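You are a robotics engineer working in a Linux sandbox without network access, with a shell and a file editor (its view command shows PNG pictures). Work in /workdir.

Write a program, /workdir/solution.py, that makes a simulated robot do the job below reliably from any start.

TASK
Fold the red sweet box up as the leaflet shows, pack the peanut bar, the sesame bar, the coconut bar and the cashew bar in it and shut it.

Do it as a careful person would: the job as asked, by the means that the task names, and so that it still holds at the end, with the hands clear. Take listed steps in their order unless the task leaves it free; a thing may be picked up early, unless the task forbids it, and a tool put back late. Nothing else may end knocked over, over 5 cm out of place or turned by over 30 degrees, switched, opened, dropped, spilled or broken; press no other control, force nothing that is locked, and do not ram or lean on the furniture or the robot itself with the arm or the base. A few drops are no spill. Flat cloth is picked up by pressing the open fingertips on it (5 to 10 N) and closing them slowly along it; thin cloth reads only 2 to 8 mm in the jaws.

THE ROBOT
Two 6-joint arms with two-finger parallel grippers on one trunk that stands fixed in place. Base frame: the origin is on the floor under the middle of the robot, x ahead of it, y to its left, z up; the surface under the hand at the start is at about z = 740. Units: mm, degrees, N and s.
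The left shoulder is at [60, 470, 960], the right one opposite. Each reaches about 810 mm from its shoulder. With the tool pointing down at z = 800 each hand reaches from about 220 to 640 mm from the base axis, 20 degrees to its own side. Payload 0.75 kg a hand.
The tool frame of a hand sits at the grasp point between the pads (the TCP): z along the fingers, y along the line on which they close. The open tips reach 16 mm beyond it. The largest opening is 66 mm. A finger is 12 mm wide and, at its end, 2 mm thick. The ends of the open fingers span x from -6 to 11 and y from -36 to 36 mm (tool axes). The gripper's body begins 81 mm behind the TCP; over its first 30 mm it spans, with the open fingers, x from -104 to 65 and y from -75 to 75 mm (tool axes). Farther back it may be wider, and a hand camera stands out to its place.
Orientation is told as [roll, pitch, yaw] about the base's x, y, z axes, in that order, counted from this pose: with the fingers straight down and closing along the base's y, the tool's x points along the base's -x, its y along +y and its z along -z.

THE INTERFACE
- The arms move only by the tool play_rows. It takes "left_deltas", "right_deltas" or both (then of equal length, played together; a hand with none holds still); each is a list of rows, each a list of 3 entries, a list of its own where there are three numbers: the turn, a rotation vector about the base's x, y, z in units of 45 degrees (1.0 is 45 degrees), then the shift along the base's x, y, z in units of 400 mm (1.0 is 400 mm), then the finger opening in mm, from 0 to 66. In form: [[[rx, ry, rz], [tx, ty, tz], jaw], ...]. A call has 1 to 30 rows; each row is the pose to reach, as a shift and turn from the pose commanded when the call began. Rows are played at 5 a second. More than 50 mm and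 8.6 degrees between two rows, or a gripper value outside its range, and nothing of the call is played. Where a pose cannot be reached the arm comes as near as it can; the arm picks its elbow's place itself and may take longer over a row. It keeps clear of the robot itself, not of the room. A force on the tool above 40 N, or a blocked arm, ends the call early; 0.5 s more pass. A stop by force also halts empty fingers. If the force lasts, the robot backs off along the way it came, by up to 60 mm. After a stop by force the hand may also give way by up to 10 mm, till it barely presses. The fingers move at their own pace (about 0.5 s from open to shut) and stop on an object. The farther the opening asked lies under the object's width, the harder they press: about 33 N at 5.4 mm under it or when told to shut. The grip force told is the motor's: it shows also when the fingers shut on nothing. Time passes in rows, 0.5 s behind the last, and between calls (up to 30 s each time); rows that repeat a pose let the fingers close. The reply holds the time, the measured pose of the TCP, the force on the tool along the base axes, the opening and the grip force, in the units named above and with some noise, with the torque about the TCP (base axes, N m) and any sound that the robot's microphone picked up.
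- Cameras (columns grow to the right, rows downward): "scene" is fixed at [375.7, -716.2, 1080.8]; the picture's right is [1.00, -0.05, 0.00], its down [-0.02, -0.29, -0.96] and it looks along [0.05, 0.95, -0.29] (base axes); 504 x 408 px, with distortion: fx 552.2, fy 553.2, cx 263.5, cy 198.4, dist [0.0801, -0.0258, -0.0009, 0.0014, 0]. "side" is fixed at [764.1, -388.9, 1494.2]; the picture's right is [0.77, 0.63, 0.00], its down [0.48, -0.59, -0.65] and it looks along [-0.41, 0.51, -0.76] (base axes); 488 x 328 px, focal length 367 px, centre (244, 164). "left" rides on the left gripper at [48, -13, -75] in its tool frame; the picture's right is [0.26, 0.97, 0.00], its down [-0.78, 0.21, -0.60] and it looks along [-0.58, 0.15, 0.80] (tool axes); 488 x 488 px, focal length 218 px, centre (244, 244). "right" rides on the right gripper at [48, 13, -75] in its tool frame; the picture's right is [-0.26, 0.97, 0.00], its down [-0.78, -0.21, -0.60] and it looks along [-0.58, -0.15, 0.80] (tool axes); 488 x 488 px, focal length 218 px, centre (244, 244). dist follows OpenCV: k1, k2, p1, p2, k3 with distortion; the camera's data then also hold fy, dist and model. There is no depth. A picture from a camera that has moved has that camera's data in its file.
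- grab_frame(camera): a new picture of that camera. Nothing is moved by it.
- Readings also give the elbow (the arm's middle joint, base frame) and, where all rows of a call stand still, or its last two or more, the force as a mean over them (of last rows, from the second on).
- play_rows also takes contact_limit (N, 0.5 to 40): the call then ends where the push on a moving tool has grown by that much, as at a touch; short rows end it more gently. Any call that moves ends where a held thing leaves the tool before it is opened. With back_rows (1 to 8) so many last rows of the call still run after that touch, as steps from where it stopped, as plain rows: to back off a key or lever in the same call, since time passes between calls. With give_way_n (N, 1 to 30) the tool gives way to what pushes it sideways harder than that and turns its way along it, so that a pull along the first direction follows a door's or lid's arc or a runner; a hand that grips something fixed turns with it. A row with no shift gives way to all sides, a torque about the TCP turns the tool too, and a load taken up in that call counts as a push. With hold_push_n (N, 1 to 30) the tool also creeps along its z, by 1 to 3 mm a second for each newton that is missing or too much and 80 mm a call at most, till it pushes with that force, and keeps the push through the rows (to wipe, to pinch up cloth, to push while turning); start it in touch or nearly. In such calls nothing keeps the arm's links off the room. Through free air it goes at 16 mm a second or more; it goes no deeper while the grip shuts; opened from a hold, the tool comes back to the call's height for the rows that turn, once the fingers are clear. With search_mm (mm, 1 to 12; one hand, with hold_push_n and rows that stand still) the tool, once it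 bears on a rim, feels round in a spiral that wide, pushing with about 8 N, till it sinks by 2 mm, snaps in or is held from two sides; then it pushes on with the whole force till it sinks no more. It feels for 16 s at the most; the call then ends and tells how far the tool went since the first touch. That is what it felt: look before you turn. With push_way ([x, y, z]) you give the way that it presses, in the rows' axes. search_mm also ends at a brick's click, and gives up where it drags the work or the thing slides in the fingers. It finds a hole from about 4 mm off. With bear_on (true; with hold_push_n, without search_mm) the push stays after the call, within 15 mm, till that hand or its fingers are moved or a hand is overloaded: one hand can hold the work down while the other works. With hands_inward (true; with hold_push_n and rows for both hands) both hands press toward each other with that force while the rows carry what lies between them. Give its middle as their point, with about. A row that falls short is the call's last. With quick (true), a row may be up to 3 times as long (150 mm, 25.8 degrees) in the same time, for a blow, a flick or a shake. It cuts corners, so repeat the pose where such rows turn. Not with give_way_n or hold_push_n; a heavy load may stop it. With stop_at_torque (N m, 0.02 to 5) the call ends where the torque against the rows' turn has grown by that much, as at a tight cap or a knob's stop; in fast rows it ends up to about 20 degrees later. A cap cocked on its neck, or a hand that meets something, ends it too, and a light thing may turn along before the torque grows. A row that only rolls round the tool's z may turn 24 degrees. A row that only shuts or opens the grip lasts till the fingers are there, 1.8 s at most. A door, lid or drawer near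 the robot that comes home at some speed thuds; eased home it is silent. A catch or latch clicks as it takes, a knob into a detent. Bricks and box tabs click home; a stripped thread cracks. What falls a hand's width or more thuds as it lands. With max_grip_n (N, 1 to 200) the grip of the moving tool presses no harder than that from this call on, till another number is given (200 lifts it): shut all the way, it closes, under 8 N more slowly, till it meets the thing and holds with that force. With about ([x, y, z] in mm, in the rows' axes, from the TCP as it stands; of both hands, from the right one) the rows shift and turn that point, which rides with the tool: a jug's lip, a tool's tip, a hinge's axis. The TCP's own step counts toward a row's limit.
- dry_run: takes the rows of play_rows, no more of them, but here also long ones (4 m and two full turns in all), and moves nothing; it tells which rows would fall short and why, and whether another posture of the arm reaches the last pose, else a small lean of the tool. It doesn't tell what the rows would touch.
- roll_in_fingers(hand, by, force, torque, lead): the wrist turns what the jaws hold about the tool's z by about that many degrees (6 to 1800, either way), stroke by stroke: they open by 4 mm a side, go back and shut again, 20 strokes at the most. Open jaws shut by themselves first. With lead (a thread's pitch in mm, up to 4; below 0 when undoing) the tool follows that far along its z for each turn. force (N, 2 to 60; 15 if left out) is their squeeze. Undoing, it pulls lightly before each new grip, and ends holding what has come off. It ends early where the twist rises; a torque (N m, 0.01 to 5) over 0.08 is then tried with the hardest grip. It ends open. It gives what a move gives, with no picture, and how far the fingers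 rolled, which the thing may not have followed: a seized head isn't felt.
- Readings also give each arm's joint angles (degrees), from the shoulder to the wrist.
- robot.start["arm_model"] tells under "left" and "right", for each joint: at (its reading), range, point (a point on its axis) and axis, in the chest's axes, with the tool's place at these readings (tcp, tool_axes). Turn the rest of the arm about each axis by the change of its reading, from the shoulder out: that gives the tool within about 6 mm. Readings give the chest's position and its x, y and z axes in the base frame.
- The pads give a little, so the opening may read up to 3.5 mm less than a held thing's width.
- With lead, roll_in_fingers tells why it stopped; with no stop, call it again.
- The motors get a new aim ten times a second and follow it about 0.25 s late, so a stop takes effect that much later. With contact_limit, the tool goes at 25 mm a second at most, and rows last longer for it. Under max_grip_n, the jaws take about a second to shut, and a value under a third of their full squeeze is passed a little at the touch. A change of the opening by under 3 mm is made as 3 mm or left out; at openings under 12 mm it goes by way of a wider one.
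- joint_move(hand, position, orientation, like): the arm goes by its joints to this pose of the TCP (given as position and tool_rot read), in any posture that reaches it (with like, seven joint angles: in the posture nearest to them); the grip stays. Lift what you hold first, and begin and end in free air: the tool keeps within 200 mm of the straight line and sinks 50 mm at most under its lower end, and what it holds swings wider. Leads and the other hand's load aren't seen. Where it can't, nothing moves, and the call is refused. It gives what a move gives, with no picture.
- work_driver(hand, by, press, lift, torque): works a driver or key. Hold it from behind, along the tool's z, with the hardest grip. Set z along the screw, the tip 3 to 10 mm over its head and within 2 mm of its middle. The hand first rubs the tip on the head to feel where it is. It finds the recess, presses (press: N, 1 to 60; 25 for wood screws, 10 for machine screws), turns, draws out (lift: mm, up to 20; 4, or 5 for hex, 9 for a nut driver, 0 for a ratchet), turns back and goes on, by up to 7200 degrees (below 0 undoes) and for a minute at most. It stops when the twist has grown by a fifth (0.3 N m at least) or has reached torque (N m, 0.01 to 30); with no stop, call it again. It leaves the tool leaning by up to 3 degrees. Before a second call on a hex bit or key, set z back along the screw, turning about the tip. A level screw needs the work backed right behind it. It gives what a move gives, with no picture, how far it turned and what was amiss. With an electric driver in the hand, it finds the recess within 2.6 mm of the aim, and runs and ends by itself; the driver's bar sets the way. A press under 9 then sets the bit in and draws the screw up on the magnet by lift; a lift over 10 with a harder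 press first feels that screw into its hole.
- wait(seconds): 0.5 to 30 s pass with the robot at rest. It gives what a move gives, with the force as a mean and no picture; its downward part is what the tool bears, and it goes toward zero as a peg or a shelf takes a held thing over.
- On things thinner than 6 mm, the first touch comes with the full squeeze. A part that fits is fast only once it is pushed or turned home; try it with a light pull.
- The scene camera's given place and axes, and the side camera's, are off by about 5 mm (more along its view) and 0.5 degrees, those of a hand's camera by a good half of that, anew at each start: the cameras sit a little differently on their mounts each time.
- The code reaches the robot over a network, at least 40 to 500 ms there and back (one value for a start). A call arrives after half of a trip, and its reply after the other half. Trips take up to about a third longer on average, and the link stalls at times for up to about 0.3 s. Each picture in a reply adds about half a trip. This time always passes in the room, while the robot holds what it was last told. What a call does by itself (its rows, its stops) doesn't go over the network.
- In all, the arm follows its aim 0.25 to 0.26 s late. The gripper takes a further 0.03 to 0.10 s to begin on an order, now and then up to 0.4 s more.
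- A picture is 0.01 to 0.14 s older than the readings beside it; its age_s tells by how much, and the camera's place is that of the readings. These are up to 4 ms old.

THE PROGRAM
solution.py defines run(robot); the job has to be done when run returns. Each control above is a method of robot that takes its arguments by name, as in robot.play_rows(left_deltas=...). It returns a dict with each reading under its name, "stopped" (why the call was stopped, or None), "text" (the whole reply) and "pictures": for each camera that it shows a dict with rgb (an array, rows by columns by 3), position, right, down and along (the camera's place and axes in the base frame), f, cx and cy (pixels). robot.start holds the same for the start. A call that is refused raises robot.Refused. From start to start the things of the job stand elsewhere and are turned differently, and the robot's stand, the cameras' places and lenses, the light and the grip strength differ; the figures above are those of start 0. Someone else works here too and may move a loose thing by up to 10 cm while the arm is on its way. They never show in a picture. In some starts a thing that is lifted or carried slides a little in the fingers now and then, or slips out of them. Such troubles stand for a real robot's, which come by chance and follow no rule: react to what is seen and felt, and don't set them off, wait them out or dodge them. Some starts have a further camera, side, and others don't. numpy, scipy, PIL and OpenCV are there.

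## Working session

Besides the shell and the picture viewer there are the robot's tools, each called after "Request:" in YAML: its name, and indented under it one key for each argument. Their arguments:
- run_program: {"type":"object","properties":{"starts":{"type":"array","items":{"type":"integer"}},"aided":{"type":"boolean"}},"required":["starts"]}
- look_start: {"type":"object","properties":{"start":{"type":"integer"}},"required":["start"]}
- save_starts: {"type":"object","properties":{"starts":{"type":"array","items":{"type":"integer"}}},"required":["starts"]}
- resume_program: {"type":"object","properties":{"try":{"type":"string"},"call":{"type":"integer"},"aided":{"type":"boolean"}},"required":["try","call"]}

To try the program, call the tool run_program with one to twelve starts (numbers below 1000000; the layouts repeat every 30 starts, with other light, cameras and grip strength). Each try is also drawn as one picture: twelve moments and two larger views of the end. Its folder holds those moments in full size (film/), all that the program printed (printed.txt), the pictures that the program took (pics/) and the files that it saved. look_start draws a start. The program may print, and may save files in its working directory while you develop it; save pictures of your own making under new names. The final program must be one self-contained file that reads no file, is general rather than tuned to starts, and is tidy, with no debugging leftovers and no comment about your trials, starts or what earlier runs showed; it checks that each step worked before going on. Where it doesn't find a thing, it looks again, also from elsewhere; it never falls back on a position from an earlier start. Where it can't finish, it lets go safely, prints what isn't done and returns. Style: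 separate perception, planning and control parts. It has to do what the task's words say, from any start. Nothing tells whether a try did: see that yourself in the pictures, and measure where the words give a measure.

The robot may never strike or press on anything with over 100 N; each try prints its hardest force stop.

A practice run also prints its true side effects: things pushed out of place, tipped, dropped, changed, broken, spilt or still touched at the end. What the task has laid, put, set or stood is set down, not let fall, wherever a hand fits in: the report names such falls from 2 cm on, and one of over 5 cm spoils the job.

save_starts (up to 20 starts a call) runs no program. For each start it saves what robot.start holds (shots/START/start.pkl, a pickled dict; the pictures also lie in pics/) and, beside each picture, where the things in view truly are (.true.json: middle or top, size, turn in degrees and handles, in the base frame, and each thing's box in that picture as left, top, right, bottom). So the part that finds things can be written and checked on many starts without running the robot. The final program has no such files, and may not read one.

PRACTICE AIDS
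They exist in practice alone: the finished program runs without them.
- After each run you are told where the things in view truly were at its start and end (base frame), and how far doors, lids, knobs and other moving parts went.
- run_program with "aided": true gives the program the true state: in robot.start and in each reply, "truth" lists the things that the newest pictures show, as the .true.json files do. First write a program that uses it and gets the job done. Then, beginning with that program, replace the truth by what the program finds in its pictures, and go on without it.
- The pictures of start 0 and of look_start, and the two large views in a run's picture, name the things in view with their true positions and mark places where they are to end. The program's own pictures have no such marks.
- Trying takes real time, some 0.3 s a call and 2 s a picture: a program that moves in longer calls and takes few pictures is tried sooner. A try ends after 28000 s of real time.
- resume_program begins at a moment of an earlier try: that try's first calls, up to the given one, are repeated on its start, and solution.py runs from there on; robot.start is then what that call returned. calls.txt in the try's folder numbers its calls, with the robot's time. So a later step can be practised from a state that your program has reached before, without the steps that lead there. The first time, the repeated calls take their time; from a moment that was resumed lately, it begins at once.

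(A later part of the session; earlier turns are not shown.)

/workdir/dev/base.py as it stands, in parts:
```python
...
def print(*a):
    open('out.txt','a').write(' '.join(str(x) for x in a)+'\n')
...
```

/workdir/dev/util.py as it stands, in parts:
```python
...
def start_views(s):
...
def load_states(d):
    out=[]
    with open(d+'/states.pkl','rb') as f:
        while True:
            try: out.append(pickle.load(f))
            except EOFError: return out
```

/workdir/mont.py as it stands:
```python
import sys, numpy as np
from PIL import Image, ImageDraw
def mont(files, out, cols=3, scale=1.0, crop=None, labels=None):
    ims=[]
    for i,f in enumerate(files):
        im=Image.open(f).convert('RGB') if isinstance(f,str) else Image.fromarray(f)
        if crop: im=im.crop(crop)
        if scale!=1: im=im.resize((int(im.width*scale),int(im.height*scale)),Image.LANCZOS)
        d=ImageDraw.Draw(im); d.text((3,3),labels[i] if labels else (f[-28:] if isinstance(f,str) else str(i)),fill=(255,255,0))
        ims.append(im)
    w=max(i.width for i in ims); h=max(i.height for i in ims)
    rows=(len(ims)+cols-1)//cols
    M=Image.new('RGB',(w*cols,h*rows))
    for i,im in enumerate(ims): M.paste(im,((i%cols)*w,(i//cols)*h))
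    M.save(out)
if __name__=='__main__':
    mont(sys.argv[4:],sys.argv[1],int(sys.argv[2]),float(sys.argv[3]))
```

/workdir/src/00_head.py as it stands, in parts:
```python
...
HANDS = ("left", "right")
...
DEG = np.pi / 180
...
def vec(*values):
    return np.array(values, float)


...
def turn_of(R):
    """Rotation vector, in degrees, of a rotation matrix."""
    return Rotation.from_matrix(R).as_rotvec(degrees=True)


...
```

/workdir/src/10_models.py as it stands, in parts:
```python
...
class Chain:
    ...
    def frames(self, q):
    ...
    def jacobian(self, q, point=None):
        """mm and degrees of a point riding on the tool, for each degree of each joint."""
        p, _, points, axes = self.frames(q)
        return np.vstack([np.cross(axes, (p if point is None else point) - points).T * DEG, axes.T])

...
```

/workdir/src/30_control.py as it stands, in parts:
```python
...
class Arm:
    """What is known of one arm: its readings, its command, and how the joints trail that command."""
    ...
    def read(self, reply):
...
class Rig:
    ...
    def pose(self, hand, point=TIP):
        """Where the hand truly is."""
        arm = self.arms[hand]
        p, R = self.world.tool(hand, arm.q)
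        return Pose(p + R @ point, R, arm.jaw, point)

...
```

```bash
cd /workdir && cat dev/fake.py dev/see.py dev/util.py; cat runs/045_start2/out.txt | cut -c1-260 | tail -40
```

```text
"""python3 dev/fake.py experiment.py x y yaw : kinematics only"""
exec(open('/workdir/dev/util.py').read())
exec(open('/workdir/dev/dbg.py').read())
def log(*a): print(*[f'{x:.1f}' if isinstance(x,float) else x for x in a])
Arm.give=lambda *a:2*np.eye(3); Rig.call=_call; Skills.note=lambda S,t: print('  -',t,*[f"{h[0]}{np.int32(S.rig.arms[h].q)}" for h in HANDS])
Arm.learn=lambda *a:None; Arm.sag=lambda s:np.zeros(6); Arm.FRICTION=np.zeros(6); Arm.STIFFNESS=np.ones(6)*1e9; Arm.read=lambda s,r:None; Arm.gap=66; Arm.grip=0
class Fake:
    fake=1; Refused=RuntimeError
    def __init__(s): s.start=start_views(2)[0]; s.rows=0
    def play_rows(s,**a):
        for h in HANDS:
            if h+'_deltas' in a:
                A=s.rig.arms[h]; D=a[h+'_deltas']; s.rows+=len(D); R0=turn(-45*vec(*D[-1][0]))@A.command[1]; p0=A.command[0]-400*vec(*D[-1][1]); pp,Rp=p0,R0
                for r,t,j in D:
                    p,R=p0+400*vec(*t),turn(45*vec(*r))@R0; A.q=A.chain.solve(p,R,A.q)[0]
                    if np.linalg.norm(p-pp)>48 or np.linalg.norm(turn_of(R@Rp.T))>8.4: print('   LONG ROW')
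                    pp,Rp=p,R
                A.gap=D[-1][2]
        return dict(stopped=None,text='time_s')
    def wait(s,**a): return dict(stopped=None,text='time_s')
_init=Arm.__init__
def init(s,hand,chain,reply): s.q=chain.at.copy(); s.force=np.zeros(3); _init(s,hand,chain,reply)
Arm.__init__=init
F=Fake(); rig=F.rig=Rig(Spy(F)); CK=None
for n,v in zip(('x','y','yaw'),sys.argv[2:]): rig.world.expect(n,float(v),1)
checkpoint=lambda *a:None; calibrate=lambda *a:None
exec(open(sys.argv[1]).read()); t=time.time(); experiment(rig); print('calls',rig.robot.n,'rows',F.rows,'cpu %.0f'%(time.time()-t))
"""python3 dev/see.py run camera n1,n2.. [scale] [x0,y0,x1,y1] [draw]: montage of the views taken at/after these call numbers"""
exec(open('/workdir/dev/util.py').read())
d=last_run() if sys.argv[1]=='last' else glob.glob(f'/workdir/runs/{sys.argv[1]}_*')[0]
V=load_views(d); ims=[]; labs=[]; scale=float(sys.argv[4]) if len(sys.argv)>4 else 1
for cam in sys.argv[2].split(','):
    for n in sys.argv[3].split(','):
        r=min((r for r in V if r['name']==cam),key=lambda r:abs(r['n']-int(n))); W,v=revive(r)
        im=draw(W.box,v,scale) if 'draw' in sys.argv else cv2.resize((255*(v.rgb/255.)**0.75).astype(np.uint8),None,fx=scale,fy=scale,interpolation=cv2.INTER_CUBIC)
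        if len(sys.argv)>5 and ',' in sys.argv[5]:
            x0,y0,x1,y1=[int(float(a)*scale) for a in sys.argv[5].split(',')]; im=im[y0:y1,x0:x1]
        ims.append(np.ascontiguousarray(im)); labs.append(f"{cam} {r['n']}")
mont(ims,'/workdir/tmp/see.png',min(len(ims),max(1,1500//ims[0].shape[1])),labels=labs)
import sys,pickle,glob,json,time,os
sys.path.insert(0,'/workdir')
from mont import mont
for _f in sorted(glob.glob('/workdir/src/[0-8]*.py')): exec(compile(open(_f).read(),_f,'exec'))
np.set_printoptions(precision=2,suppress=True,linewidth=220)
K6=[0,1,3,4,5,6]
def draw(box,v,scale=1,gamma=0.8):
    im=cv2.resize((255*(v.rgb/255.)**gamma).astype(np.uint8),None,fx=scale,fy=scale).copy(); k=RIM[:,0].astype(int)
    n=box.axes[k][:,:,2]; P=np.einsum('nij,nj->ni',box.axes[k][:,:,:2],RIM[:,1:3])+box.origins[k]; P=P+n*CARD*(((v.eye-P)*n).sum(1)>0)[:,None]
    vis=(box.first_hit(v.eye,P-v.eye)[1]>1-2/np.linalg.norm(P-v.eye,axis=1))&((P-v.eye)@v.R[:,2]>20)
    for p in (v.project(P[vis])+.5)*scale-.5: cv2.circle(im,(int(round(p[0])),int(round(p[1]))),max(0,int(scale)-1),(0,255,255),-1)
    return im
def start_views(s):
    d=pickle.load(open(f'/workdir/shots/{s}/start.pkl','rb'))
    ch={h:Chain(d['arm_model'][h],d['chest position'],d['chest axes']) for h in HANDS}
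    vs=[View(n,p) for n,p in d['pictures'].items()]
    for v in vs:
        if v.name in HANDS:
            o,a=camera_mount(v.name); R=v.told_R@a.T; v.q=ch[v.name].solve(v.told_eye-R@o,R,ch[v.name].at)[0]; v.gap=66
    T={}
    for f in glob.glob(f'/workdir/shots/{s}/pics/*.true.json'):
        for t in json.load(open(f))['things']: T[t['name']]=t
    return d,ch,vs,T
def load_views(d):
    out=[]
    with open(d+'/views.pkl','rb') as f:
        while True:
            try: out.append(pickle.load(f))
            except EOFError: return out
def revive(r):
    ch={}
    for h,c in r['chains'].items(): ch[h]=Chain.__new__(Chain); ch[h].__dict__.update(c)
    W=World(ch); W.x=r['x'].copy(); W.cov=r['cov'].copy(); v=View(r['name'],r['pic']); v.q=r['q']; v.gap=r['gap']; W.place(v); return W,v
def last_run(): return sorted(glob.glob('/workdir/runs/*'))[-1]
def load_states(d):
    out=[]
    with open(d+'/states.pkl','rb') as f:
        while True:
            try: out.append(pickle.load(f))
            except EOFError: return out
397 100 F-2.2  r[123.8  92.6 103.6] e[-0.6 -1.6 -3.3] f[-3 19 -6] g35 front:89.3 top:83.7 inner:95.3 back:47.8 lid:5.2 flap:1.4 ls:88.6 lbe:85.1 lw:99.3 rbe:85.1 box[407  -1 741] y-82
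399 125 F-2.5  r[127.4  84.6 104.6] e[ 0.3  0.7 -0. ] f[-3 18 -5] g26 front:89.3 top:83.7 inner:95.3 back:45.6 lid:4.9 flap:1.4 ls:88.6 lbe:84.8 lw:119.3 rbe:84.8 box[407  -1 741] y-82
401 142 F-3.4  r[131.   80.1 102. ] e[0.3 1.8 0.5] f[-2 19 -4] g18 front:89.3 top:83.7 inner:95.3 back:44.3 lid:4.9 flap:1.4 ls:88.6 lbe:84.6 lw:131.6 rbe:84.6 box[407  -1 741] y-82
  !call 402 stopped stopped in row 2 (right hand): the held thing left the tool; the commanded pose is now the measured one ['stopped in row 2 (right hand): the held thing left the tool; the commanded pose is now the measured one']
405 154 F-3.0  r[133.4  74.5  97.7] e[-0.5 -0.8 -1.1] f[ 1 -9  2] g14 front:89.3 top:83.7 inner:95.3 back:43.2 lid:4.9 flap:1.4 ls:88.6 lbe:84.4 lw:143.6 rfe:89.5 box[404   1 741] y-82
411 look ('right', 'side', 'scene') 357 [400.2   2.7 -82.1] front:89.3 top:83.7 inner:95.3 back:44.8 lid:5.5 flap:1.4 ls:88.6 lfe:89.5 lbe:84.6 lw:82.8 box[404   2 741] y-82
right
   ? call 412  right {'lid': 0, 'flap': 0}
417 100 F3.0  r[123.8 -94.1 107.6] e[ 1.   0.1 -0.1] f[  2 -10   2] g34 front:89.3 top:83.7 inner:95.3 back:48.2 lid:6.2 flap:1.4 ls:88.6 lfe:89.5 lbe:85.1 rw:104.4 box[404   2 741] y-82
419 125 F3.5  r[126.2 -85.2 105.4] e[ 0.7 -1.2  0. ] f[  2 -10   3] g26 front:89.3 top:83.7 inner:95.3 back:45.4 lid:5.9 flap:1.4 ls:88.6 lfe:89.5 lbe:84.7 rw:122.5 box[404   2 741] y-82
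  !call 420 stopped stopped in row 2 (right hand): the held thing left the tool; the commanded pose is now the measured one ['stopped in row 2 (right hand): the held thing left the tool; the commanded pose is now the measured one']
423 142 F2.7  r[130.5 -76.5 103. ] e[1.3 1.8 0.6] f[-2  6 -4] g19 front:89.3 top:83.7 inner:95.3 back:44.6 lid:5.8 flap:1.5 ls:88.6 lfe:89.5 lbe:84.6 rw:138.2 box[404   2 741] y-82
  !call 424 stopped stopped in row 2 (right hand): the held thing left the tool; the commanded pose is now the measured one ['stopped in row 2 (right hand): the held thing left the tool; the commanded pose is now the measured one']
430 154 F-1.2  r[134.5 -73.2  99.4] e[ 2.   2.  -0.3] f[-2  9 -7] g14 front:89.3 top:83.7 inner:95.3 back:44.6 lid:5.6 flap:1.5 ls:88.6 lfe:89.5 lbe:84.6 rw:150.3 box[405   2 741] y-82
436 look ('right', 'side', 'scene') 414 [402.2   1.1 -81.7] front:89.3 top:83.7 inner:95.3 back:47.3 lid:5.9 flap:1.5 ls:88.6 lbe:85.0 rbe:85.0 rw:87.0 box[405   1 741] y-82
CHECKPOINT wings 436
448 held  r[163.6 -29.6 118.2] e[-2.7  0.4  2.3] f[ 5 -5  1] g2 front:90.6 top:86.4 inner:93.0 back:38.7 lid:6.5 flap:98.0 ls:88.9 lbe:84.0 lw:82.8 rw:87.0 box[402   2 742] y-82
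453 look ('right', 'side', 'scene') 359 [399.9   4.7 -82.2] front:90.5 top:86.7 inner:93.0 back:41.0 lid:5.9 flap:57.0 ls:88.9 lbe:84.4 rs:88.9 rw:86.9 box[402   2 741] y-82
CHECKPOINT flap 453
457 look ('right', 'side', 'scene') 362 [400.    2.8 -82.2] front:89.3 top:86.8 inner:92.2 lid:4.6 flap:56.9 ls:88.9 lbe:84.2 lw:82.8 rs:88.9 rw:86.9 box[402   2 741] y-82
468 down  l[ 1.3 62.4 11.5] e[-0.3  0.4 -0.5] f[-3 -2  7] g34 r[164.2 -25.1 166.7] e[6.1 1.8 2.1] f[ 0  1 -1] g26 front:89.3 top:86.8 inner:92.2 back:39.8 lid:4.6 flap:56.9 ls:88.8 lbe:84.1 lw:82.8 rw:86.9 box[403   3 741] y-83
sesame [ 0.6 65.  -0. ]
  !call 475 stopped stopped in row 3 (left hand): the force on the tool passed its limit at 42 N (the readings are from after the stop); the commanded pose is now the measured one ['stopped in row 3 (left hand): the force on the tool passed its limit at 42 N (
Traceback (most recent call last):
  File "solution.py", line 1241, in run
    try: experiment(rig)
         ~~~~~~~~~~^^^^^
  File "solution.py", line 1238, in experiment
    checkpoint(rig,'wings'); flap(S); checkpoint(rig,'flap'); pack(S); checkpoint(rig,'packed'); crease_lid(S); checkpoint(rig,'lid')
                                                              ~~~~^^^
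  File "solution.py", line 1226, in pack
    p=S.box.at(1.6,v); move_bar(S,h,name,(p[0],p[1],S.box.yaw),TABLE+3)
                       ~~~~~~~~^^^^^^^^^^^^^^^^^^^^^^^^^^^^^^^^^^^^^^^^
  File "solution.py", line 1219, in move_bar
    S.go(h,a,back=50); rig.move({h:[a.but(jaw=0)]*7},free=False,max_grip_n=5)
    ~~~~^^^^^^^^^^^^^
  File "solution.py", line 931, in go
    raise Trouble(f"the {hand} hand was stopped on its way")
<run_path>.Trouble: the left hand was stopped on its way
```

```bash
cd /workdir && cat > dev/an18.py <<'E'
exec(open('/workdir/dev/util.py').read())
for run in sys.argv[2:]:
  S=load_states(glob.glob(f'/workdir/runs/{run}_*')[0]); h=sys.argv[1]
  for r in S:
    if h in r and (r[h]['moved'] or not r['ok']):
        a=r[h]; print(r['n'],'ok' if r['ok'] else 'STOP', 'M' if a['moved'] else '-', np.int32(a['q']), 'cmd-q',a['cmd']-a['q'],'trail',a['trail'][:,0],'f',np.int32(a['w'][:3]))
E
python3 dev/an18.py left 045; cat runs/045_start2/calls.txt | tail -22 | cut -c1-200
```

```text
402 STOP - [45 53 67 25 37 25] cmd-q [ 0.37  2.46  0.44 -4.07 -0.85  3.12] trail [ 0.14 -1.07 -1.64 -2.44 -1.05  3.12] f [-1  3  2]
403 ok M [45 53 68 24 37 26] cmd-q [ 0.25  1.37  0.26 -3.39 -0.14  2.17] trail [ 0.14 -1.07 -1.64 -2.44 -1.05  3.12] f [ 1 -1 17]
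420 STOP - [45 53 68 24 37 26] cmd-q [ 0.25  1.52  0.15 -3.14 -0.5   2.18] trail [ 0.14 -1.07 -1.64 -2.44 -1.05  3.12] f [-3  2  2]
421 ok M [45 53 68 24 37 25] cmd-q [ 0.27  2.82 -0.19 -3.39 -1.18  2.38] trail [ 0.14 -1.07 -1.64 -2.44 -1.05  3.12] f [-4  7 35]
424 STOP - [45 53 68 25 37 25] cmd-q [ 0.32  2.91 -0.29 -3.62 -1.02  2.42] trail [ 0.14 -1.07 -1.64 -2.44 -1.05  3.12] f [-3  3  2]
425 ok M [45 53 68 24 37 25] cmd-q [ 0.3   2.    0.18 -3.52 -0.6   2.36] trail [ 0.14 -1.07 -1.64 -2.44 -1.05  3.12] f [ 7 -4 27]
437 ok M [45 47 68 21 43 29] cmd-q [ 0.08 -1.64 -1.83 -2.17 -0.64  3.2 ] trail [ 0.14 -1.07 -1.64 -2.44 -1.05  3.12] f [ 11 -11  -3]
438 ok M [39 35 98 57 28 -3] cmd-q [ 0.16 -1.44 -1.73 -1.6  -1.3   3.2 ] trail [ 0.08 -1.63 -1.83 -2.18 -0.64  3.2 ] f [-2  1  0]
439 ok M [39 35 98 57 27 -3] cmd-q [ 0.22 -1.59 -1.69 -2.04 -1.43  3.2 ] trail [ 0.15 -1.47 -1.75 -1.7  -1.19  3.2 ] f [-1  0 -2]
440 ok M [39 36 98 59 27 -5] cmd-q [ 0.28  1.7   0.22 -2.93 -1.71  3.04] trail [ 0.19 -1.53 -1.72 -1.87 -1.31  3.2 ] f [-6  5 25]
454 ok M [39 28 97 47 32  7] cmd-q [ 0.32 -1.28 -1.22 -1.91 -1.88  3.32] trail [ 0.19 -1.53 -1.72 -1.87 -1.31  3.2 ] f [ 5 -3  0]
459 ok M [21 40 93 32 38 83] cmd-q [ 0.96 -0.77 -3.81 -5.56  2.11  7.11] trail [ 0.3  -1.33 -1.32 -1.9  -1.77  3.3 ] f [-4  1  0]
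460 ok M [22 41 90 28 41 88] cmd-q [ 0.94 -0.72 -4.03 -5.07  2.38  6.5 ] trail [ 0.92 -0.8  -3.69 -5.37  1.91  6.92] f [-1  0  0]
461 ok M [22 41 90 28 41 87] cmd-q [ 0.97 -0.71 -4.02 -5.3   2.54  6.6 ] trail [ 0.93 -0.76 -3.87 -5.22  2.16  6.69] f [ 3 -1  0]
462 ok M [22 41 90 28 42 88] cmd-q [ 0.82 -0.08 -4.02 -4.69  2.48  5.65] trail [ 0.95 -0.74 -3.93 -5.25  2.32  6.66] f [-8  2  3]
463 ok M [22 33 90 23 48 94] cmd-q [ 0.74 -1.42 -4.62 -4.07  3.06  5.15] trail [ 0.95 -0.74 -3.93 -5.25  2.32  6.66] f [ 1 -1 -8]
464 ok M [ 45  51  68  15  40 131] cmd-q [-0.09  0.99 -7.75 -3.66  6.29  4.32] trail [ 0.95 -0.74 -3.93 -5.25  2.32  6.66] f [ 3 -2 -2]
465 ok M [ 44  53  63  16  45 128] cmd-q [ 0.15  1.27 -7.3  -3.55  5.41  4.41] trail [-0.04  0.91 -7.56 -3.74  6.09  4.45] f [-9  8  1]
466 ok M [ 44  53  64  17  44 128] cmd-q [ 0.14  0.84 -7.21 -3.58  5.89  4.43] trail [ 0.07  1.11 -7.42 -3.64  5.72  4.43] f [-5  4  0]
467 ok M [ 44  53  63  17  44 128] cmd-q [ 0.17  0.74 -7.05 -3.67  5.42  4.32] trail [ 0.1   1.   -7.34 -3.61  5.8   4.43] f [ 1 -2 -2]
468 ok M [ 44  53  64  17  43 128] cmd-q [ 0.27  2.12 -6.75 -3.55  5.56  4.32] trail [ 0.13  0.9  -7.23 -3.63  5.65  4.39] f [-2  3  7]
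469 ok M [ 44  46  63  14  51 132] cmd-q [ 0.1   1.29 -7.84 -2.96  5.99  3.46] trail [ 0.13  0.9  -7.23 -3.63  5.65  4.39] f [ 1 -1 -1]
472 ok M [ 23  26 120  43  37  57] cmd-q [ 1.42 -0.74 -2.43 -5.76  0.05  6.63] trail [ 0.1   1.22 -7.74 -3.08  5.94  3.63] f [-1  4 14]
473 ok M [ 25  23 124  43  31  59] cmd-q [ 1.01  0.33 -1.37 -7.45  0.44  7.34] trail [ 1.35 -0.64 -2.7  -5.62  0.35  6.47] f [ 0 -1 17]
474 ok M [ 25  23 124  42  31  61] cmd-q [ 0.86  0.83 -0.69 -7.8   0.32  5.93] trail [ 1.17 -0.12 -1.98 -6.61  0.4   6.94] f [ 6 -5 25]
475 STOP M [ 25  23 124  42  31  61] cmd-q [ 0.85  1.34 -0.22 -8.44  0.29  5.35] trail [ 1.04  0.28 -1.45 -7.1   0.37  6.52] f [-2  1  3]
454 958.4 s play_rows
455 958.6 s grab_frame
456 959.0 s grab_frame
457 959.4 s grab_frame
458 959.9 s grab_frame
459 966.0 s play_rows
460 967.6 s play_rows
461 969.1 s play_rows
462 971.3 s play_rows
463 972.6 s play_rows
464 976.4 s play_rows
465 978.0 s play_rows
466 979.5 s play_rows
467 981.0 s play_rows
468 982.0 s play_rows
469 984.7 s play_rows
470 984.9 s grab_frame
471 985.2 s grab_frame
472 990.4 s play_rows
473 991.9 s play_rows
474 993.5 s play_rows
475 994.8 s play_rows
```

```bash
cd /workdir && cat > dev/an19.py <<'E'
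exec(open('/workdir/dev/util.py').read())
d,ch,vs,T=start_views(2)
np.set_printoptions(precision=1)
for run in sys.argv[2:]:
  S=load_states(glob.glob(f'/workdir/runs/{run}_*')[0]); h=sys.argv[1]; last=None
  for r in S:
    if h in r:
        a=r[h]; p,R=ch[h].pose(a['q']); pc,Rc=ch[h].pose(a['cmd'])
        big=last is not None and np.abs(a['q']-last).max()>12
        if not r['ok'] or big: print(r['n'],'ok  ' if r['ok'] else 'STOP', 'M' if a['moved'] else '-', np.int32(a['q']), 'off',pc-p,turn_of(Rc@R.T),'dq',a['cmd']-a['q'],'f',np.int32(a['w'][:3]), '' if r['ok'] else np.round(np.abs(a['q']-last).max(),2))
        last=a['q']
E
python3 dev/an19.py left 032 | head -50;  python3 dev/an19.py right 044 045 | head -70
```

```text
18 ok   M [47 39 88  4 44 40] off [ 4.8 -4.8  9.9] [-0.2 -0.6  0. ] dq [ 0.1 -0.4 -1.5 -0.5  1.4  0.5] f [ 1 -1 -2] 
33 ok   M [53 50 68 -8 67 52] off [-20.2 -31.    8.1] [-1.5 -0.3 -2.8] dq [ 3.5  0.7 -3.3  0.8  1.3  0.3] f [-8 24  3] 
35 ok   M [47 39 87  3 48 41] off [ 3.7 -4.6 10.2] [-0.  -0.5 -0.2] dq [ 0.2 -0.4 -1.6 -0.5  1.7  0.4] f [ 1 -1 -2] 
39 ok   M [ 29   5 119  37  44   0] off [ 3.5 -2.3  4.5] [ 0.4 -0.2 -0.2] dq [ 0.2  0.2 -1.4 -1.3  0.8  1.4] f [-1  0 -1] 
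43 ok   M [ 34  36 110  82  35 -42] off [ 4.9 -2.4  5.8] [ 0.2 -0.5 -0.1] dq [ 0.  -0.5 -1.  -2.  -0.1  2.1] f [ 1 -1 -1] 
47 ok   M [ 42  38 100  75  31 -25] off [ -6.2 -12.1  -2.6] [ 0.7 -1.  -1.9] dq [ 1.7  0.9 -1.8 -2.2 -0.6  1.5] f [-13  19  18] 
55 ok   M [50 46 82 34 30 21] off [ 4.8 -5.2  9.7] [-0.2 -0.6 -0.2] dq [ 0.  -0.2 -1.8 -1.9  1.2  1.8] f [-6  7  1] 
68 ok   M [ 29   4 119  36  44   1] off [ 4.3 -4.3  1. ] [ 0.5 -0.2 -0. ] dq [ 0.6  0.8 -1.5 -1.3  0.2  1.5] f [-1  0  0] 
72 ok   M [  60   31   94    0   52 -117] off [ 4.1 -6.5  2.8] [-1.9 -1.1 -0.5] dq [-0.  -0.3 -0.1 -0.1 -1.8 -0.5] f [-4  5  3] 
77 ok   M [ 57  41  82   1  51 -14] off [ 5.7 -8.2  4.7] [-0.6 -1.6  0.5] dq [ 0.4  0.4 -1.8 -1.4  0.   1.6] f [-3  6  6] 
78 ok   M [55 41 82  1 51  6] off [ 8.3 -8.4 17.4] [-1.5 -2.   0.8] dq [ 0.1 -1.2 -1.4 -1.1  0.2  1.5] f [ 6 -8 -2] 
80 ok   M [ 59  40  84   1  51 -44] off [ 3.8 -9.8 18.5] [-2.  -2.7 -0.6] dq [ 0.7 -2.  -0.1 -1.7 -1.1  1. ] f [  7 -12  -8] 
83 ok   M [44 54 56  0 64 40] off [ 6.5 -6.3 11. ] [-0.1 -0.8 -0.1] dq [ 0.2  0.7 -3.6 -0.5  2.2  0.2] f [-4  3 -1] 
86 ok   M [ 49  55  54   0  68 -63] off [ 1.6 -9.2 20.9] [-1.6 -3.4 -4.7] dq [ 0.9 -2.9  1.6 -1.5 -2.2 -3.2] f [ 13 -15  -5] 
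87 ok   M [ 50  52  60   0  65 -88] off [ 4.5 -9.3 20.1] [-2.5 -2.8 -1.5] dq [ 0.4 -2.5  0.9 -0.6 -2.2 -0.8] f [ 10 -11  -6] 
89 ok   M [ 48  58  48   0  71 -37] off [ 3.  -5.   7.1] [-0.3 -1.7  0.3] dq [ 0.5 -0.3 -0.8 -1.2 -0.3  1.1] f [-13  14   1] 
94 ok   M [48 44 88 46 28  5] off [ 2.1 -8.2 12.5] [-0.4 -0.7 -0.3] dq [ 0.5 -0.7 -1.5 -2.3  0.7  2.6] f [ 3 -2 -3] 
122 ok   M [ 29   5 118  35  44   3] off [ 0.7 -0.8  2. ] [ 0.6 -0.4 -0.3] dq [ 0.4 -0.1 -0.5 -1.2  0.2  1. ] f [0 0 0] 
133 ok   M [ 37  32 117  82  21 -43] off [ 5.4 -4.4  7.5] [ 0.1 -0.5 -0.1] dq [ 0.2 -0.6 -1.3 -4.  -0.1  4.3] f [ 0  0 -2] 
145 ok   M [ 36  23 116  61  23 -20] off [ 2.5 -2.8  6.3] [ 0.4 -0.3 -0.3] dq [ 0.3 -0.5 -1.1 -3.8  0.5  3.7] f [ 2 -1 -1] 
154 ok   M [ 25  29 126  91  33 -53] off [ 5.  -2.5  6.3] [-0.  -0.6 -0.3] dq [ 0.  -0.7 -0.9 -2.  -0.1  1.9] f [ 2 -1 -3] 
158 ok   M [ 32  26 120  86  28 -39] off [ 6.6 -8.6 12.8] [-0.4 -1.5 -0.5] dq [ 0.7 -1.  -1.6 -2.3 -0.4  2.5] f [ 0  2 -6] 
160 ok   M [ 54  62  52 -20  97  63] off [ 5.6 -4.9  2.8] [-0.1 -1.2  0.6] dq [-0.   1.2 -3.1 -0.5  1.4  0.4] f [-15  18   8] 
164 ok   M [48 36 89 -7 55 58] off [ 8.8 -2.8 13.8] [-0.9 -0.9  0.6] dq [-0.5 -0.9 -1.4  0.   1.1 -0.1] f [  7 -10  -1] 
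171 ok   M [ 33  31 119  98  31 -51] off [ 6.7 -4.1  7.4] [-0.1 -0.7 -0.4] dq [-0.  -0.5 -1.5 -2.7 -0.2  2.5] f [-2  2 -2] 
179 ok   M [ 34  34 116 107  36 -57] off [-13.9 -21.5   8. ] [-1.3  0.4 -2.7] dq [ 2.8 -0.2 -1.3 -1.1  0.7  2.2] f [1 7 1] 
186 ok   M [ 37  34 114  95  27 -43] off [11.9 -9.  21.6] [-1.1 -2.1 -0.4] dq [ 0.  -1.9 -1.9 -3.2 -0.3  3.1] f [ -1   0 -12] 
189 ok   M [ 38  32 111  77  22 -25] off [13.3 -8.9 24.1] [-1.2 -2.   0.1] dq [-0.  -1.9 -2.2 -4.4  0.2  4.6] f [  0   1 -11] 
193 ok   M [ 40  32 107  53  21   0] off [ -7.3 -19.3   7.2] [-0.1 -0.  -1.7] dq [ 2.3  0.1 -2.3 -4.   1.   4.9] f [-6 12  2] 
200 ok   M [ 42  33 103  34  24  19] off [-10.2 -25.6  10.7] [-0.6 -0.5 -2. ] dq [ 3.  -0.  -2.5 -2.4  1.1  3.6] f [-9 18  2] 
201 ok   M [44 34 98 17 29 37] off [-10.1 -27.5  11.4] [-1.1 -0.4 -2. ] dq [ 3.   0.2 -2.9 -0.6  1.4  1.8] f [-9 19  2] 
202 STOP M [46 36 92  5 38 48] off [-10.6 -28.9  12.5] [-1.8 -0.7 -1.6] dq [ 3.  -0.  -2.6  0.4  0.8  1.2] f [-3  3  0] 11.45
203 STOP - [46 36 92  5 38 47] off [ 9.6 -7.2 10.8] [-0.4 -2.4  1. ] dq [ 0.5 -0.4 -1.6 -2.8 -0.1  3.3] f [-2  2  0] 0.62
278 ok   M [ 18  49  70   2  59 -22] off [ 7.   0.8 18.1] [-0.1 -1.2  0.7] dq [ 0.  -1.3 -1.4 -0.5  1.6 -0.3] f [-3 -2 -1] 
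286 ok   M [ 42  20 130   2  28 -21] off [ 4.7  2.1 11. ] [ 0.4 -0.7 -0. ] dq [-0.2 -1.8 -0.5 -0.5  1.5  0.3] f [ 0 -1 -3] 
291 ok   M [ 41   6 130   2  42 -21] off [ 6.4  3.2 14.9] [ 0.8 -1.2  0.3] dq [-0.2 -2.  -1.2 -0.4  1.7 -0.2] f [-1  0 -8] 
292 ok   M [ 37  14 142   2  23 -23] off [5.  1.6 9.7] [ 0.2 -0.8  0.1] dq [-0.2 -1.9 -0.6 -0.9  1.7  0.6] f [ 2  3 -2] 
297 ok   M [ 37  -1 140   2  39 -22] off [3.5 0.4 6.2] [-0.2 -0.2  0.3] dq [-0.2 -0.6 -1.  -0.5  1.7 -0.1] f [-1 -2  2] 
299 ok   M [ 27   6 120  40  44   1] off [ 3.6 -0.2 13.8] [ 0.8 -1.1  0.7] dq [-0.5 -1.4 -1.  -0.3  1.5 -0.2] f [ 2  1 -3] 
309 ok   M [ 10  32 116  68  49 -51] off [ 7.6  0.4 12.8] [ 0.4 -1.1  0.7] dq [-0.3 -1.3 -1.3 -1.6  1.2  1.3] f [-3  0 -1] 
322 ok   M [ 22  18 112  57  50 -22] off [12.7 -2.4 27.1] [ 1.  -3.  -0.7] dq [-0.9 -2.8 -1.6 -1.1  0.7  1.3] f [  0   1 -11] 
324 ok   M [ 33  17 101  34  50   7] off [10.9 -0.1 18.4] [ 0.9 -1.1 -0.5] dq [-0.8 -0.8 -2.4 -0.5  1.7  0.9] f [-12  -6  -5] 
326 ok   M [45 24 82 13 63 32] off [ 9.4  2.6 20.2] [ 1.5 -1.1 -0.7] dq [-0.6 -0.7 -2.7  0.1  1.4  0.4] f [-11 -11  -6] 
328 ok   M [52 35 62  3 78 43] off [ 6.9  2.4 20. ] [ 1.7 -1.  -0.7] dq [-0.5 -0.7 -2.5  0.2  1.3  0.3] f [-13 -16  -6] 
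331 ok   M [ 29  16 105  39  49  -1] off [ 2.4 -0.2 17.6] [ 1.2 -1.   0.2] dq [-0.5 -1.8 -0.7  0.1  1.4 -0. ] f [13  5 -4] 
336 ok   M [21 58 40 39 82  4] off [ 4.  -0.6 19.8] [ 0.7 -1.4  0.3] dq [-0.2 -1.2 -1.5  0.1  1.2  0.2] f [-6 -1  0] 
341 ok   M [  29   39   72   31   56 -107] off [ 4.6  2.7 29. ] [ 1.2 -4.   1.5] dq [ 0.1 -2.8 -0.2 -0.3 -0.4 -1.6] f [13  7 -2] 
345 ok   M [ 27  49  52  30  72 -60] off [ 6.3 -2.4 17.3] [ 0.6 -0.9 -0.5] dq [-0.5 -0.8 -1.8 -0.1  1.3  0.8] f [-16  -8  -1] 
350 ok   M [21 45 70 48 60 56] off [ 3.3 -0.8 18.1] [ 1.  -1.3  0.3] dq [-0.4 -1.6 -0.3  0.3  0.8 -0.3] f [2 1 0] 
353 ok   M [21 44 72 49 59 31] off [ 1.6  4.3 28.2] [ 1.5 -2.4  1.3] dq [ 0.1 -2.5 -0.5  0.3  1.  -0.7] f [17  6 -6] 
354 ok   M [21 43 73 49 58 17] off [-1.4  5.  26.9] [ 1.2 -2.4  2.2] dq [ 0.3 -2.5 -0.4 -0.   1.5 -1.2] f [20  7 -7] 
363 ok   M [ 35   9 135  87  27 -45] off [ 6.1  1.5 14.2] [ 0.9 -1.2  0.5] dq [-0.6 -1.7 -1.  -3.1  0.8  2.5] f [ 0 -1 -4] 
368 ok   M [ 34  17 112  41  46 115] off [10.5 -2.6 11.2] [ 1.3 -0.1 -2.1] dq [-1.5 -0.9 -0.8  0.7  0.7  0.6] f [-7 -3  0] 
372 ok   M [ 38  11 121  43  33  69] off [ 5.   0.4 18.2] [ 1.7 -1.5  0.1] dq [-0.7 -2.3 -0.3  0.2  0.9 -0.6] f [ 8  5 -4] 
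377 ok   M [ 28  17 122  66  41 -96] off [4.6 1.9 8.9] [ 0.3 -1.1  0.3] dq [-0.  -0.9 -0.8 -1.   0.3  0.9] f [-5 -4  3] 
382 ok   M [ 30  17 121  65  41 -70] off [9.1 0.1 9.8] [ 0.2 -0.4 -0.7] dq [-0.6 -0.7 -1.5 -1.7  0.7  2.4] f [-9 -5  5] 
383 ok   M [ 30  18 121  64  42 -54] off [12.3 -3.  10.9] [ 0.4 -0.6 -1.2] dq [-1.3 -0.8 -1.4 -1.6  0.8  2.1] f [-11  -4   3] 
395 ok   M [ 22  20 108  54  51 -21] off [ 6.1 -1.2 17.2] [ 0.7 -1.2  0.4] dq [-0.6 -1.5 -1.4 -0.9  1.6  0.8] f [-3 -1 -2] 
400 ok   M [ 53  50  61 -29 101  46] off [ 7.4 -5.9 11.7] [-0.3 -1.1 -1.3] dq [-1.  -0.7 -0.8 -0.9  1.3  0.1] f [-8 -9  0] 
404 ok   M [42 28 86 -5 69 36] off [ 8.7 -4.3 21.7] [ 1.6 -1.3 -0.9] dq [-1.3 -2.3 -0.7  0.4  0.9 -0.7] f [10 11 -4] 
396 ok   M [22 44 73 49 59 29] off [ 0.3  6.2 27.6] [ 1.5 -2.3  1.8] dq [ 0.4 -2.3 -0.8  0.2  1.4 -0.8] f [18  6 -6] 
398 ok   M [22 43 74 49 58 17] off [-0.4  5.6 24.8] [ 1.2 -2.1  2. ] dq [ 0.4 -2.1 -0.8 -0.1  1.5 -0.8] f [17  6 -5] 
402 STOP M [21 43 75 50 58  1] off [-3.7  7.1 22.5] [ 0.9 -1.9  2.2] dq [ 0.7 -2.1 -0.4 -0.2  1.4 -0.7] f [3 0 0] 6.33
407 ok   M [21 44 71 48 60 37] off [ 6.  -1.6 16.2] [ 1. -1.  0.] dq [-0.6 -1.  -1.1  0.2  1.1  0.1] f [-14  -5   1] 
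412 ok   M [ 32  16 123  67  37 -89] off [ 5.9 -0.3 19.6] [ 1.2 -0.8  0.6] dq [-1.  -2.2 -1.1 -2.4  2.2  2.1] f [ 0  0 -3] 
416 ok   M [ 31  17 120  63  40 -64] off [10.7 -3.  15. ] [ 1.  -0.6 -0.6] dq [-1.5 -1.4 -1.3 -1.4  1.6  1.5] f [-10  -4   2] 
418 ok   M [ 31  17 120  62  40 -52] off [11.8 -3.5 14.9] [ 1.1 -0.5 -1. ] dq [-1.6 -1.3 -1.3 -1.1  1.5  1.5] f [-10  -3   3] 
420 STOP M [ 30  18 119  62  41 -43] off [10.2 -3.5 14.8] [ 0.9 -0.9 -0.7] dq [-1.4 -1.5 -1.  -1.1  1.2  1.2] f [2 1 0] 8.73
424 STOP M [ 30  18 119  63  40 -38] off [ 8.3 -1.6 15.7] [ 0.8 -0.6 -0.2] dq [-1.  -1.5 -1.2 -1.7  1.6  1.9] f [1 0 0] 5.86
432 ok   M [ 31  17 121  64  39 -73] off [ 3.  -0.4 20.7] [ 0.7 -1.6  1. ] dq [-0.4 -2.9 -0.6 -2.5  1.4  1.8] f [10  4 -6] 
441 ok   M [ 24  19 107  48  50 -13] off [ 6.8  0.2 22.2] [ 1.3 -1.5  0.8] dq [-0.7 -1.7 -1.8 -0.5  2.3  0.2] f [-3 -1 -3] 
445 ok   M [ 55  58  48 -34 114  44] off [ 3.3 -4.5 18. ] [-0.1 -0.5 -0.8] dq [-0.6 -1.7 -0.  -0.7  1.5 -0.7] f [ -7 -11   0] 
449 ok   M [46 31 80 -9 77 40] off [ 8.  -3.7 27.6] [ 2.2 -1.  -0.2] dq [-1.3 -2.9 -1.   0.7  1.3 -1.6] f [ 9 11 -2] 
475 STOP - [46 29 75 -9 84 40] off [ 3.8 -0.1 20.8] [ 1.2 -0.4  0.5] dq [-0.5 -1.4 -2.   0.4  2.  -1.5] f [3 4 1] 0.0
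```

```bash
cd /workdir && cat > dev/an20.py <<'E'
exec(open('/workdir/dev/util.py').read())
d,ch,vs,T=start_views(2)
K=Arm.STIFFNESS
rows=[];seg=0
for run in ('032','034','041','042','044','045'):
  S=load_states(glob.glob(f'/workdir/runs/{run}_*')[0])
  for h in HANDS:
    seg+=1
    for r,n in zip(S,S[1:]):
        if not r['ok']: seg+=1; continue
        if h in r and h in n and r[h]['moved'] and np.abs(r[h]['trail']-n[h]['trail']).max()>0 and np.abs(r[h]['w'][:3]).max()<9:
            rows.append((seg,h,r[h]['q'],r[h]['cmd'],r[h]['lean'],run,r['n']))
segs=sorted({r[0] for r in rows}); print(len(rows),len(segs))
def feats(h,q):
    p,R,pts,ax=ch[h].frames(q); F=[]
    for P,upto in ((pts[2],2),(pts[4],3),(p-100*R[:,2],6)):
        t=np.cross(ax,P-pts)[:,2]*DEG; t[upto:]=0; F.append(t/K)
    for k in (0,2): F.append(np.cross(ax,R[:,k]*50)[:,2]*DEG/K)
    return np.array(F).T
A=[];b=[]
for s,h,q,c,lean,run,n in rows:
    J=ch[h].jacobian(q); Wt=vec(1,1,1,3,3,3)[:,None]
    a=np.zeros((6,5+6+6*len(segs))); a[:,:5]=J@feats(h,q); a[:,5:11]=J*lean; k=11+6*segs.index(s); a[:,k:k+6]=np.eye(6)
    p,R=ch[h].pose(q); pc,Rc=ch[h].pose(c)
    A.append(a*Wt); b.append(np.r_[pc-p,turn_of(Rc@R.T)]*Wt[:,0])
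A=np.vstack(A); b=np.concatenate(b)
for use in ([0,1,2,3,4],[1,2],[2],[]):
    cols=use+list(range(5,A.shape[1])); w=np.ones(len(b))
    for _ in range(5):
        x=np.linalg.lstsq(A[:,cols]*w[:,None],b*w,rcond=None)[0]; e=b-A[:,cols]@x; w=1/np.sqrt(1+(e/1.5)**2)
    print(use,x[:len(use)],'fric',x[len(use):len(use)+6],'rms',np.sqrt((e.reshape(-1,6)**2).mean(0)),'med',np.median(np.abs(e.reshape(-1,6)),0))
    if len(use)==2: print(x[8:].reshape(-1,6))
E
python3 dev/an20.py
```

```text
238 17
[0, 1, 2, 3, 4] [   8.6   785.82 -779.76    1.24 1571.3 ] fric [-0.02  0.   -0.    0.   -0.03 -0.05] rms [1.09 1.   1.44 1.65 1.29 0.87] med [0.62 0.53 0.93 0.43 0.46 0.48]
[1, 2] [0.32 8.84] fric [-0.02 -0.02 -0.    0.01 -0.02 -0.06] rms [1.11 1.   1.51 1.65 1.29 0.88] med [0.64 0.55 0.93 0.46 0.5  0.54]
[[-0.16 -0.1  -3.01  1.1   0.52 -0.27]
 [-1.68 -1.81 -2.76 -0.85  0.89  0.34]
 [ 0.42 -0.17 -2.66  1.07  0.46 -0.37]
 [ 1.2  -1.37 -1.07  0.78  0.07 -0.44]
 [-1.57 -1.95 -1.82  0.64  0.9   0.55]
 [-0.89 -3.53  0.48 -0.56  0.55  0.53]
 [ 3.41 -2.47  2.13  0.65 -0.33 -0.4 ]
 [-0.38 -3.75  2.44 -0.43  0.48  0.64]
 [ 1.07 -1.95  4.86 -0.39 -0.06  0.16]
 [ 8.27 -1.89  6.1   0.19 -2.15  1.22]
 [ 0.34 -2.35  5.01 -0.19 -0.11  0.44]
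 [ 8.61 -2.51  5.11  0.12 -1.95  1.47]
 [ 0.6  -2.4   5.31 -0.27  0.13  0.39]
 [ 8.65 -3.27  8.69  2.29  0.16  1.06]
 [-0.13 -3.26  4.5   0.11  0.16  0.4 ]
 [ 0.36 -2.97  9.38  0.14  0.14  0.68]
 [ 1.52 -3.12 10.61  0.26  0.08  0.85]]
[2] [9.15] fric [-0.02 -0.02 -0.    0.01 -0.02 -0.06] rms [1.11 1.   1.51 1.65 1.29 0.89] med [0.64 0.56 0.93 0.45 0.5  0.54]
[] [] fric [-0.01 -0.03  0.04  0.01  0.04 -0.06] rms [1.29 1.42 3.38 1.87 1.29 0.85] med [0.78 0.72 1.81 0.58 0.55 0.48]
```

```bash
cd /workdir && ls -ld --time-style=full-iso runs/0[34]* | awk '{print $7,$9}'; ls -l --time-style=full-iso dev/x2[2-9].py dev/x30.py | awk '{print $7,$9}'; ls -l --time-style=full-iso runs/044_start2 | head -20
```

```text
02:43:22.948521010 runs/030_start2
02:55:02.636550522 runs/031_start2
03:11:37.276592474 runs/032_start2
03:36:12.652654703 runs/033_start2
03:58:16.968710560 runs/034_start2
04:07:27.040733762 runs/035_start2
04:13:16.348748495 runs/036_start2
04:19:00.700763019 runs/037_start2
04:23:05.832773358 runs/038_start2
05:27:04.796935279 runs/039_start2
05:54:05.061003619 runs/040_start2
06:01:57.349023540 runs/041_start2
06:15:20.653057422 runs/042_start2
06:24:01.589079394 runs/043_start2
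06:35:31.389108489 runs/044_start2
06:48:31.533141394 runs/045_start2
03:41:16.434921909 dev/x22.py
04:00:25.932716000 dev/x23.py
04:09:14.455445372 dev/x24.py
04:15:27.342226371 dev/x25.py
04:20:37.888767118 dev/x26.py
05:22:43.376924253 dev/x27.py
06:02:23.988349341 dev/x28.py
06:25:57.170420286 dev/x29.py
06:38:03.712960640 dev/x30.py
total 25176
-rw-r--r-- 1 agent agent    41682 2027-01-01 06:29:15.328484960 +0000 back.ck
-rw-r--r-- 1 agent agent     8797 1970-01-01 00:00:00.000000000 +0000 calls.txt
drwxr-xr-x 2 agent agent     4096 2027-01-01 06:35:31.365108488 +0000 film
-rw-r--r-- 1 agent agent  1067474 1970-01-01 00:00:00.000000000 +0000 film.png
-rw-r--r-- 1 agent agent    41682 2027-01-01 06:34:47.144272543 +0000 flap.ck
-rw-r--r-- 1 agent agent     6020 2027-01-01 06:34:47.144272543 +0000 out.txt
-rw-r--r-- 1 agent agent    41768 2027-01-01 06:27:09.639285240 +0000 parked.ck
drwxr-xr-x 2 agent agent     4096 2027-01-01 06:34:46.823073673 +0000 pics
-rw-r--r-- 1 agent agent        0 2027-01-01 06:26:05.594219472 +0000 printed.txt
-rw-r--r-- 1 agent agent   116587 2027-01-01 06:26:05.241268929 +0000 solution.py
-rw-r--r-- 1 agent agent   176814 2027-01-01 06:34:43.585106472 +0000 states.pkl
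-rw-r--r-- 1 agent agent 24194375 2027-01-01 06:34:46.861106610 +0000 views.pkl
-rw-r--r-- 1 agent agent    41734 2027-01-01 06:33:33.759614424 +0000 wings.ck
```

```bash
cd /workdir && for d in runs/006_*; do echo $d; ls -l --time-style=full-iso $d | awk '{print $7,$9}' | grep -v 00:00:00; tail -1 $d/calls.txt; done; for r in 032 034 044 045; do d=runs/${r}_start2; echo $r $(stat -c %y $d/solution.py | cut -c12-19) $(stat -c %y $d/out.txt| cut -c12-19) $(tail -1 $d/calls.txt); grep -c grab $d/calls.txt; done; sed -n '271p;299p;335p;391p;408p' runs/044_start2/calls.txt; sed -n '14p;67p;121p;132p;150p;178p;200p;247p' runs/044_start2/calls.txt
```

```text
runs/006_start2
 
21:51:11.851781578 film
21:51:05.775781322 log.pkl
21:51:03.254101021 pics
21:49:25.603777096 printed.txt
21:51:05.777879986 rec.pkl
21:49:25.326795188 solution.py
130 173.6 s play_rows
runs/006_start27
 
21:51:24.791782124 film
21:51:17.723781825 log.pkl
21:51:14.509193792 pics
21:49:26.371618306 printed.txt
21:51:17.726119573 rec.pkl
21:49:26.070418300 solution.py
130 206.6 s play_rows
runs/006_start3
 
21:51:03.055781207 film
21:50:57.211780960 log.pkl
21:50:55.298395981 pics
21:49:27.242617919 printed.txt
21:50:57.214072301 rec.pkl
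21:49:26.953722652 solution.py
130 154.0 s play_rows
032 02:57:25 03:11:02 222 509.7 s play_rows
38
034 03:41:28 03:57:58 247 556.3 s play_rows
51
044 06:26:05 06:34:47 408 877.0 s grab_frame
88
045 06:38:17 06:47:57 475 994.8 s play_rows
108
271 597.5 s grab_frame
299 650.9 s play_rows
335 713.4 s grab_frame
391 836.0 s grab_frame
408 877.0 s grab_frame
14 20.3 s play_rows
67 146.3 s play_rows
121 316.5 s play_rows
132 344.4 s grab_frame
150 385.8 s grab_frame
178 446.4 s play_rows
200 486.9 s play_rows
247 549.6 s grab_frame
```

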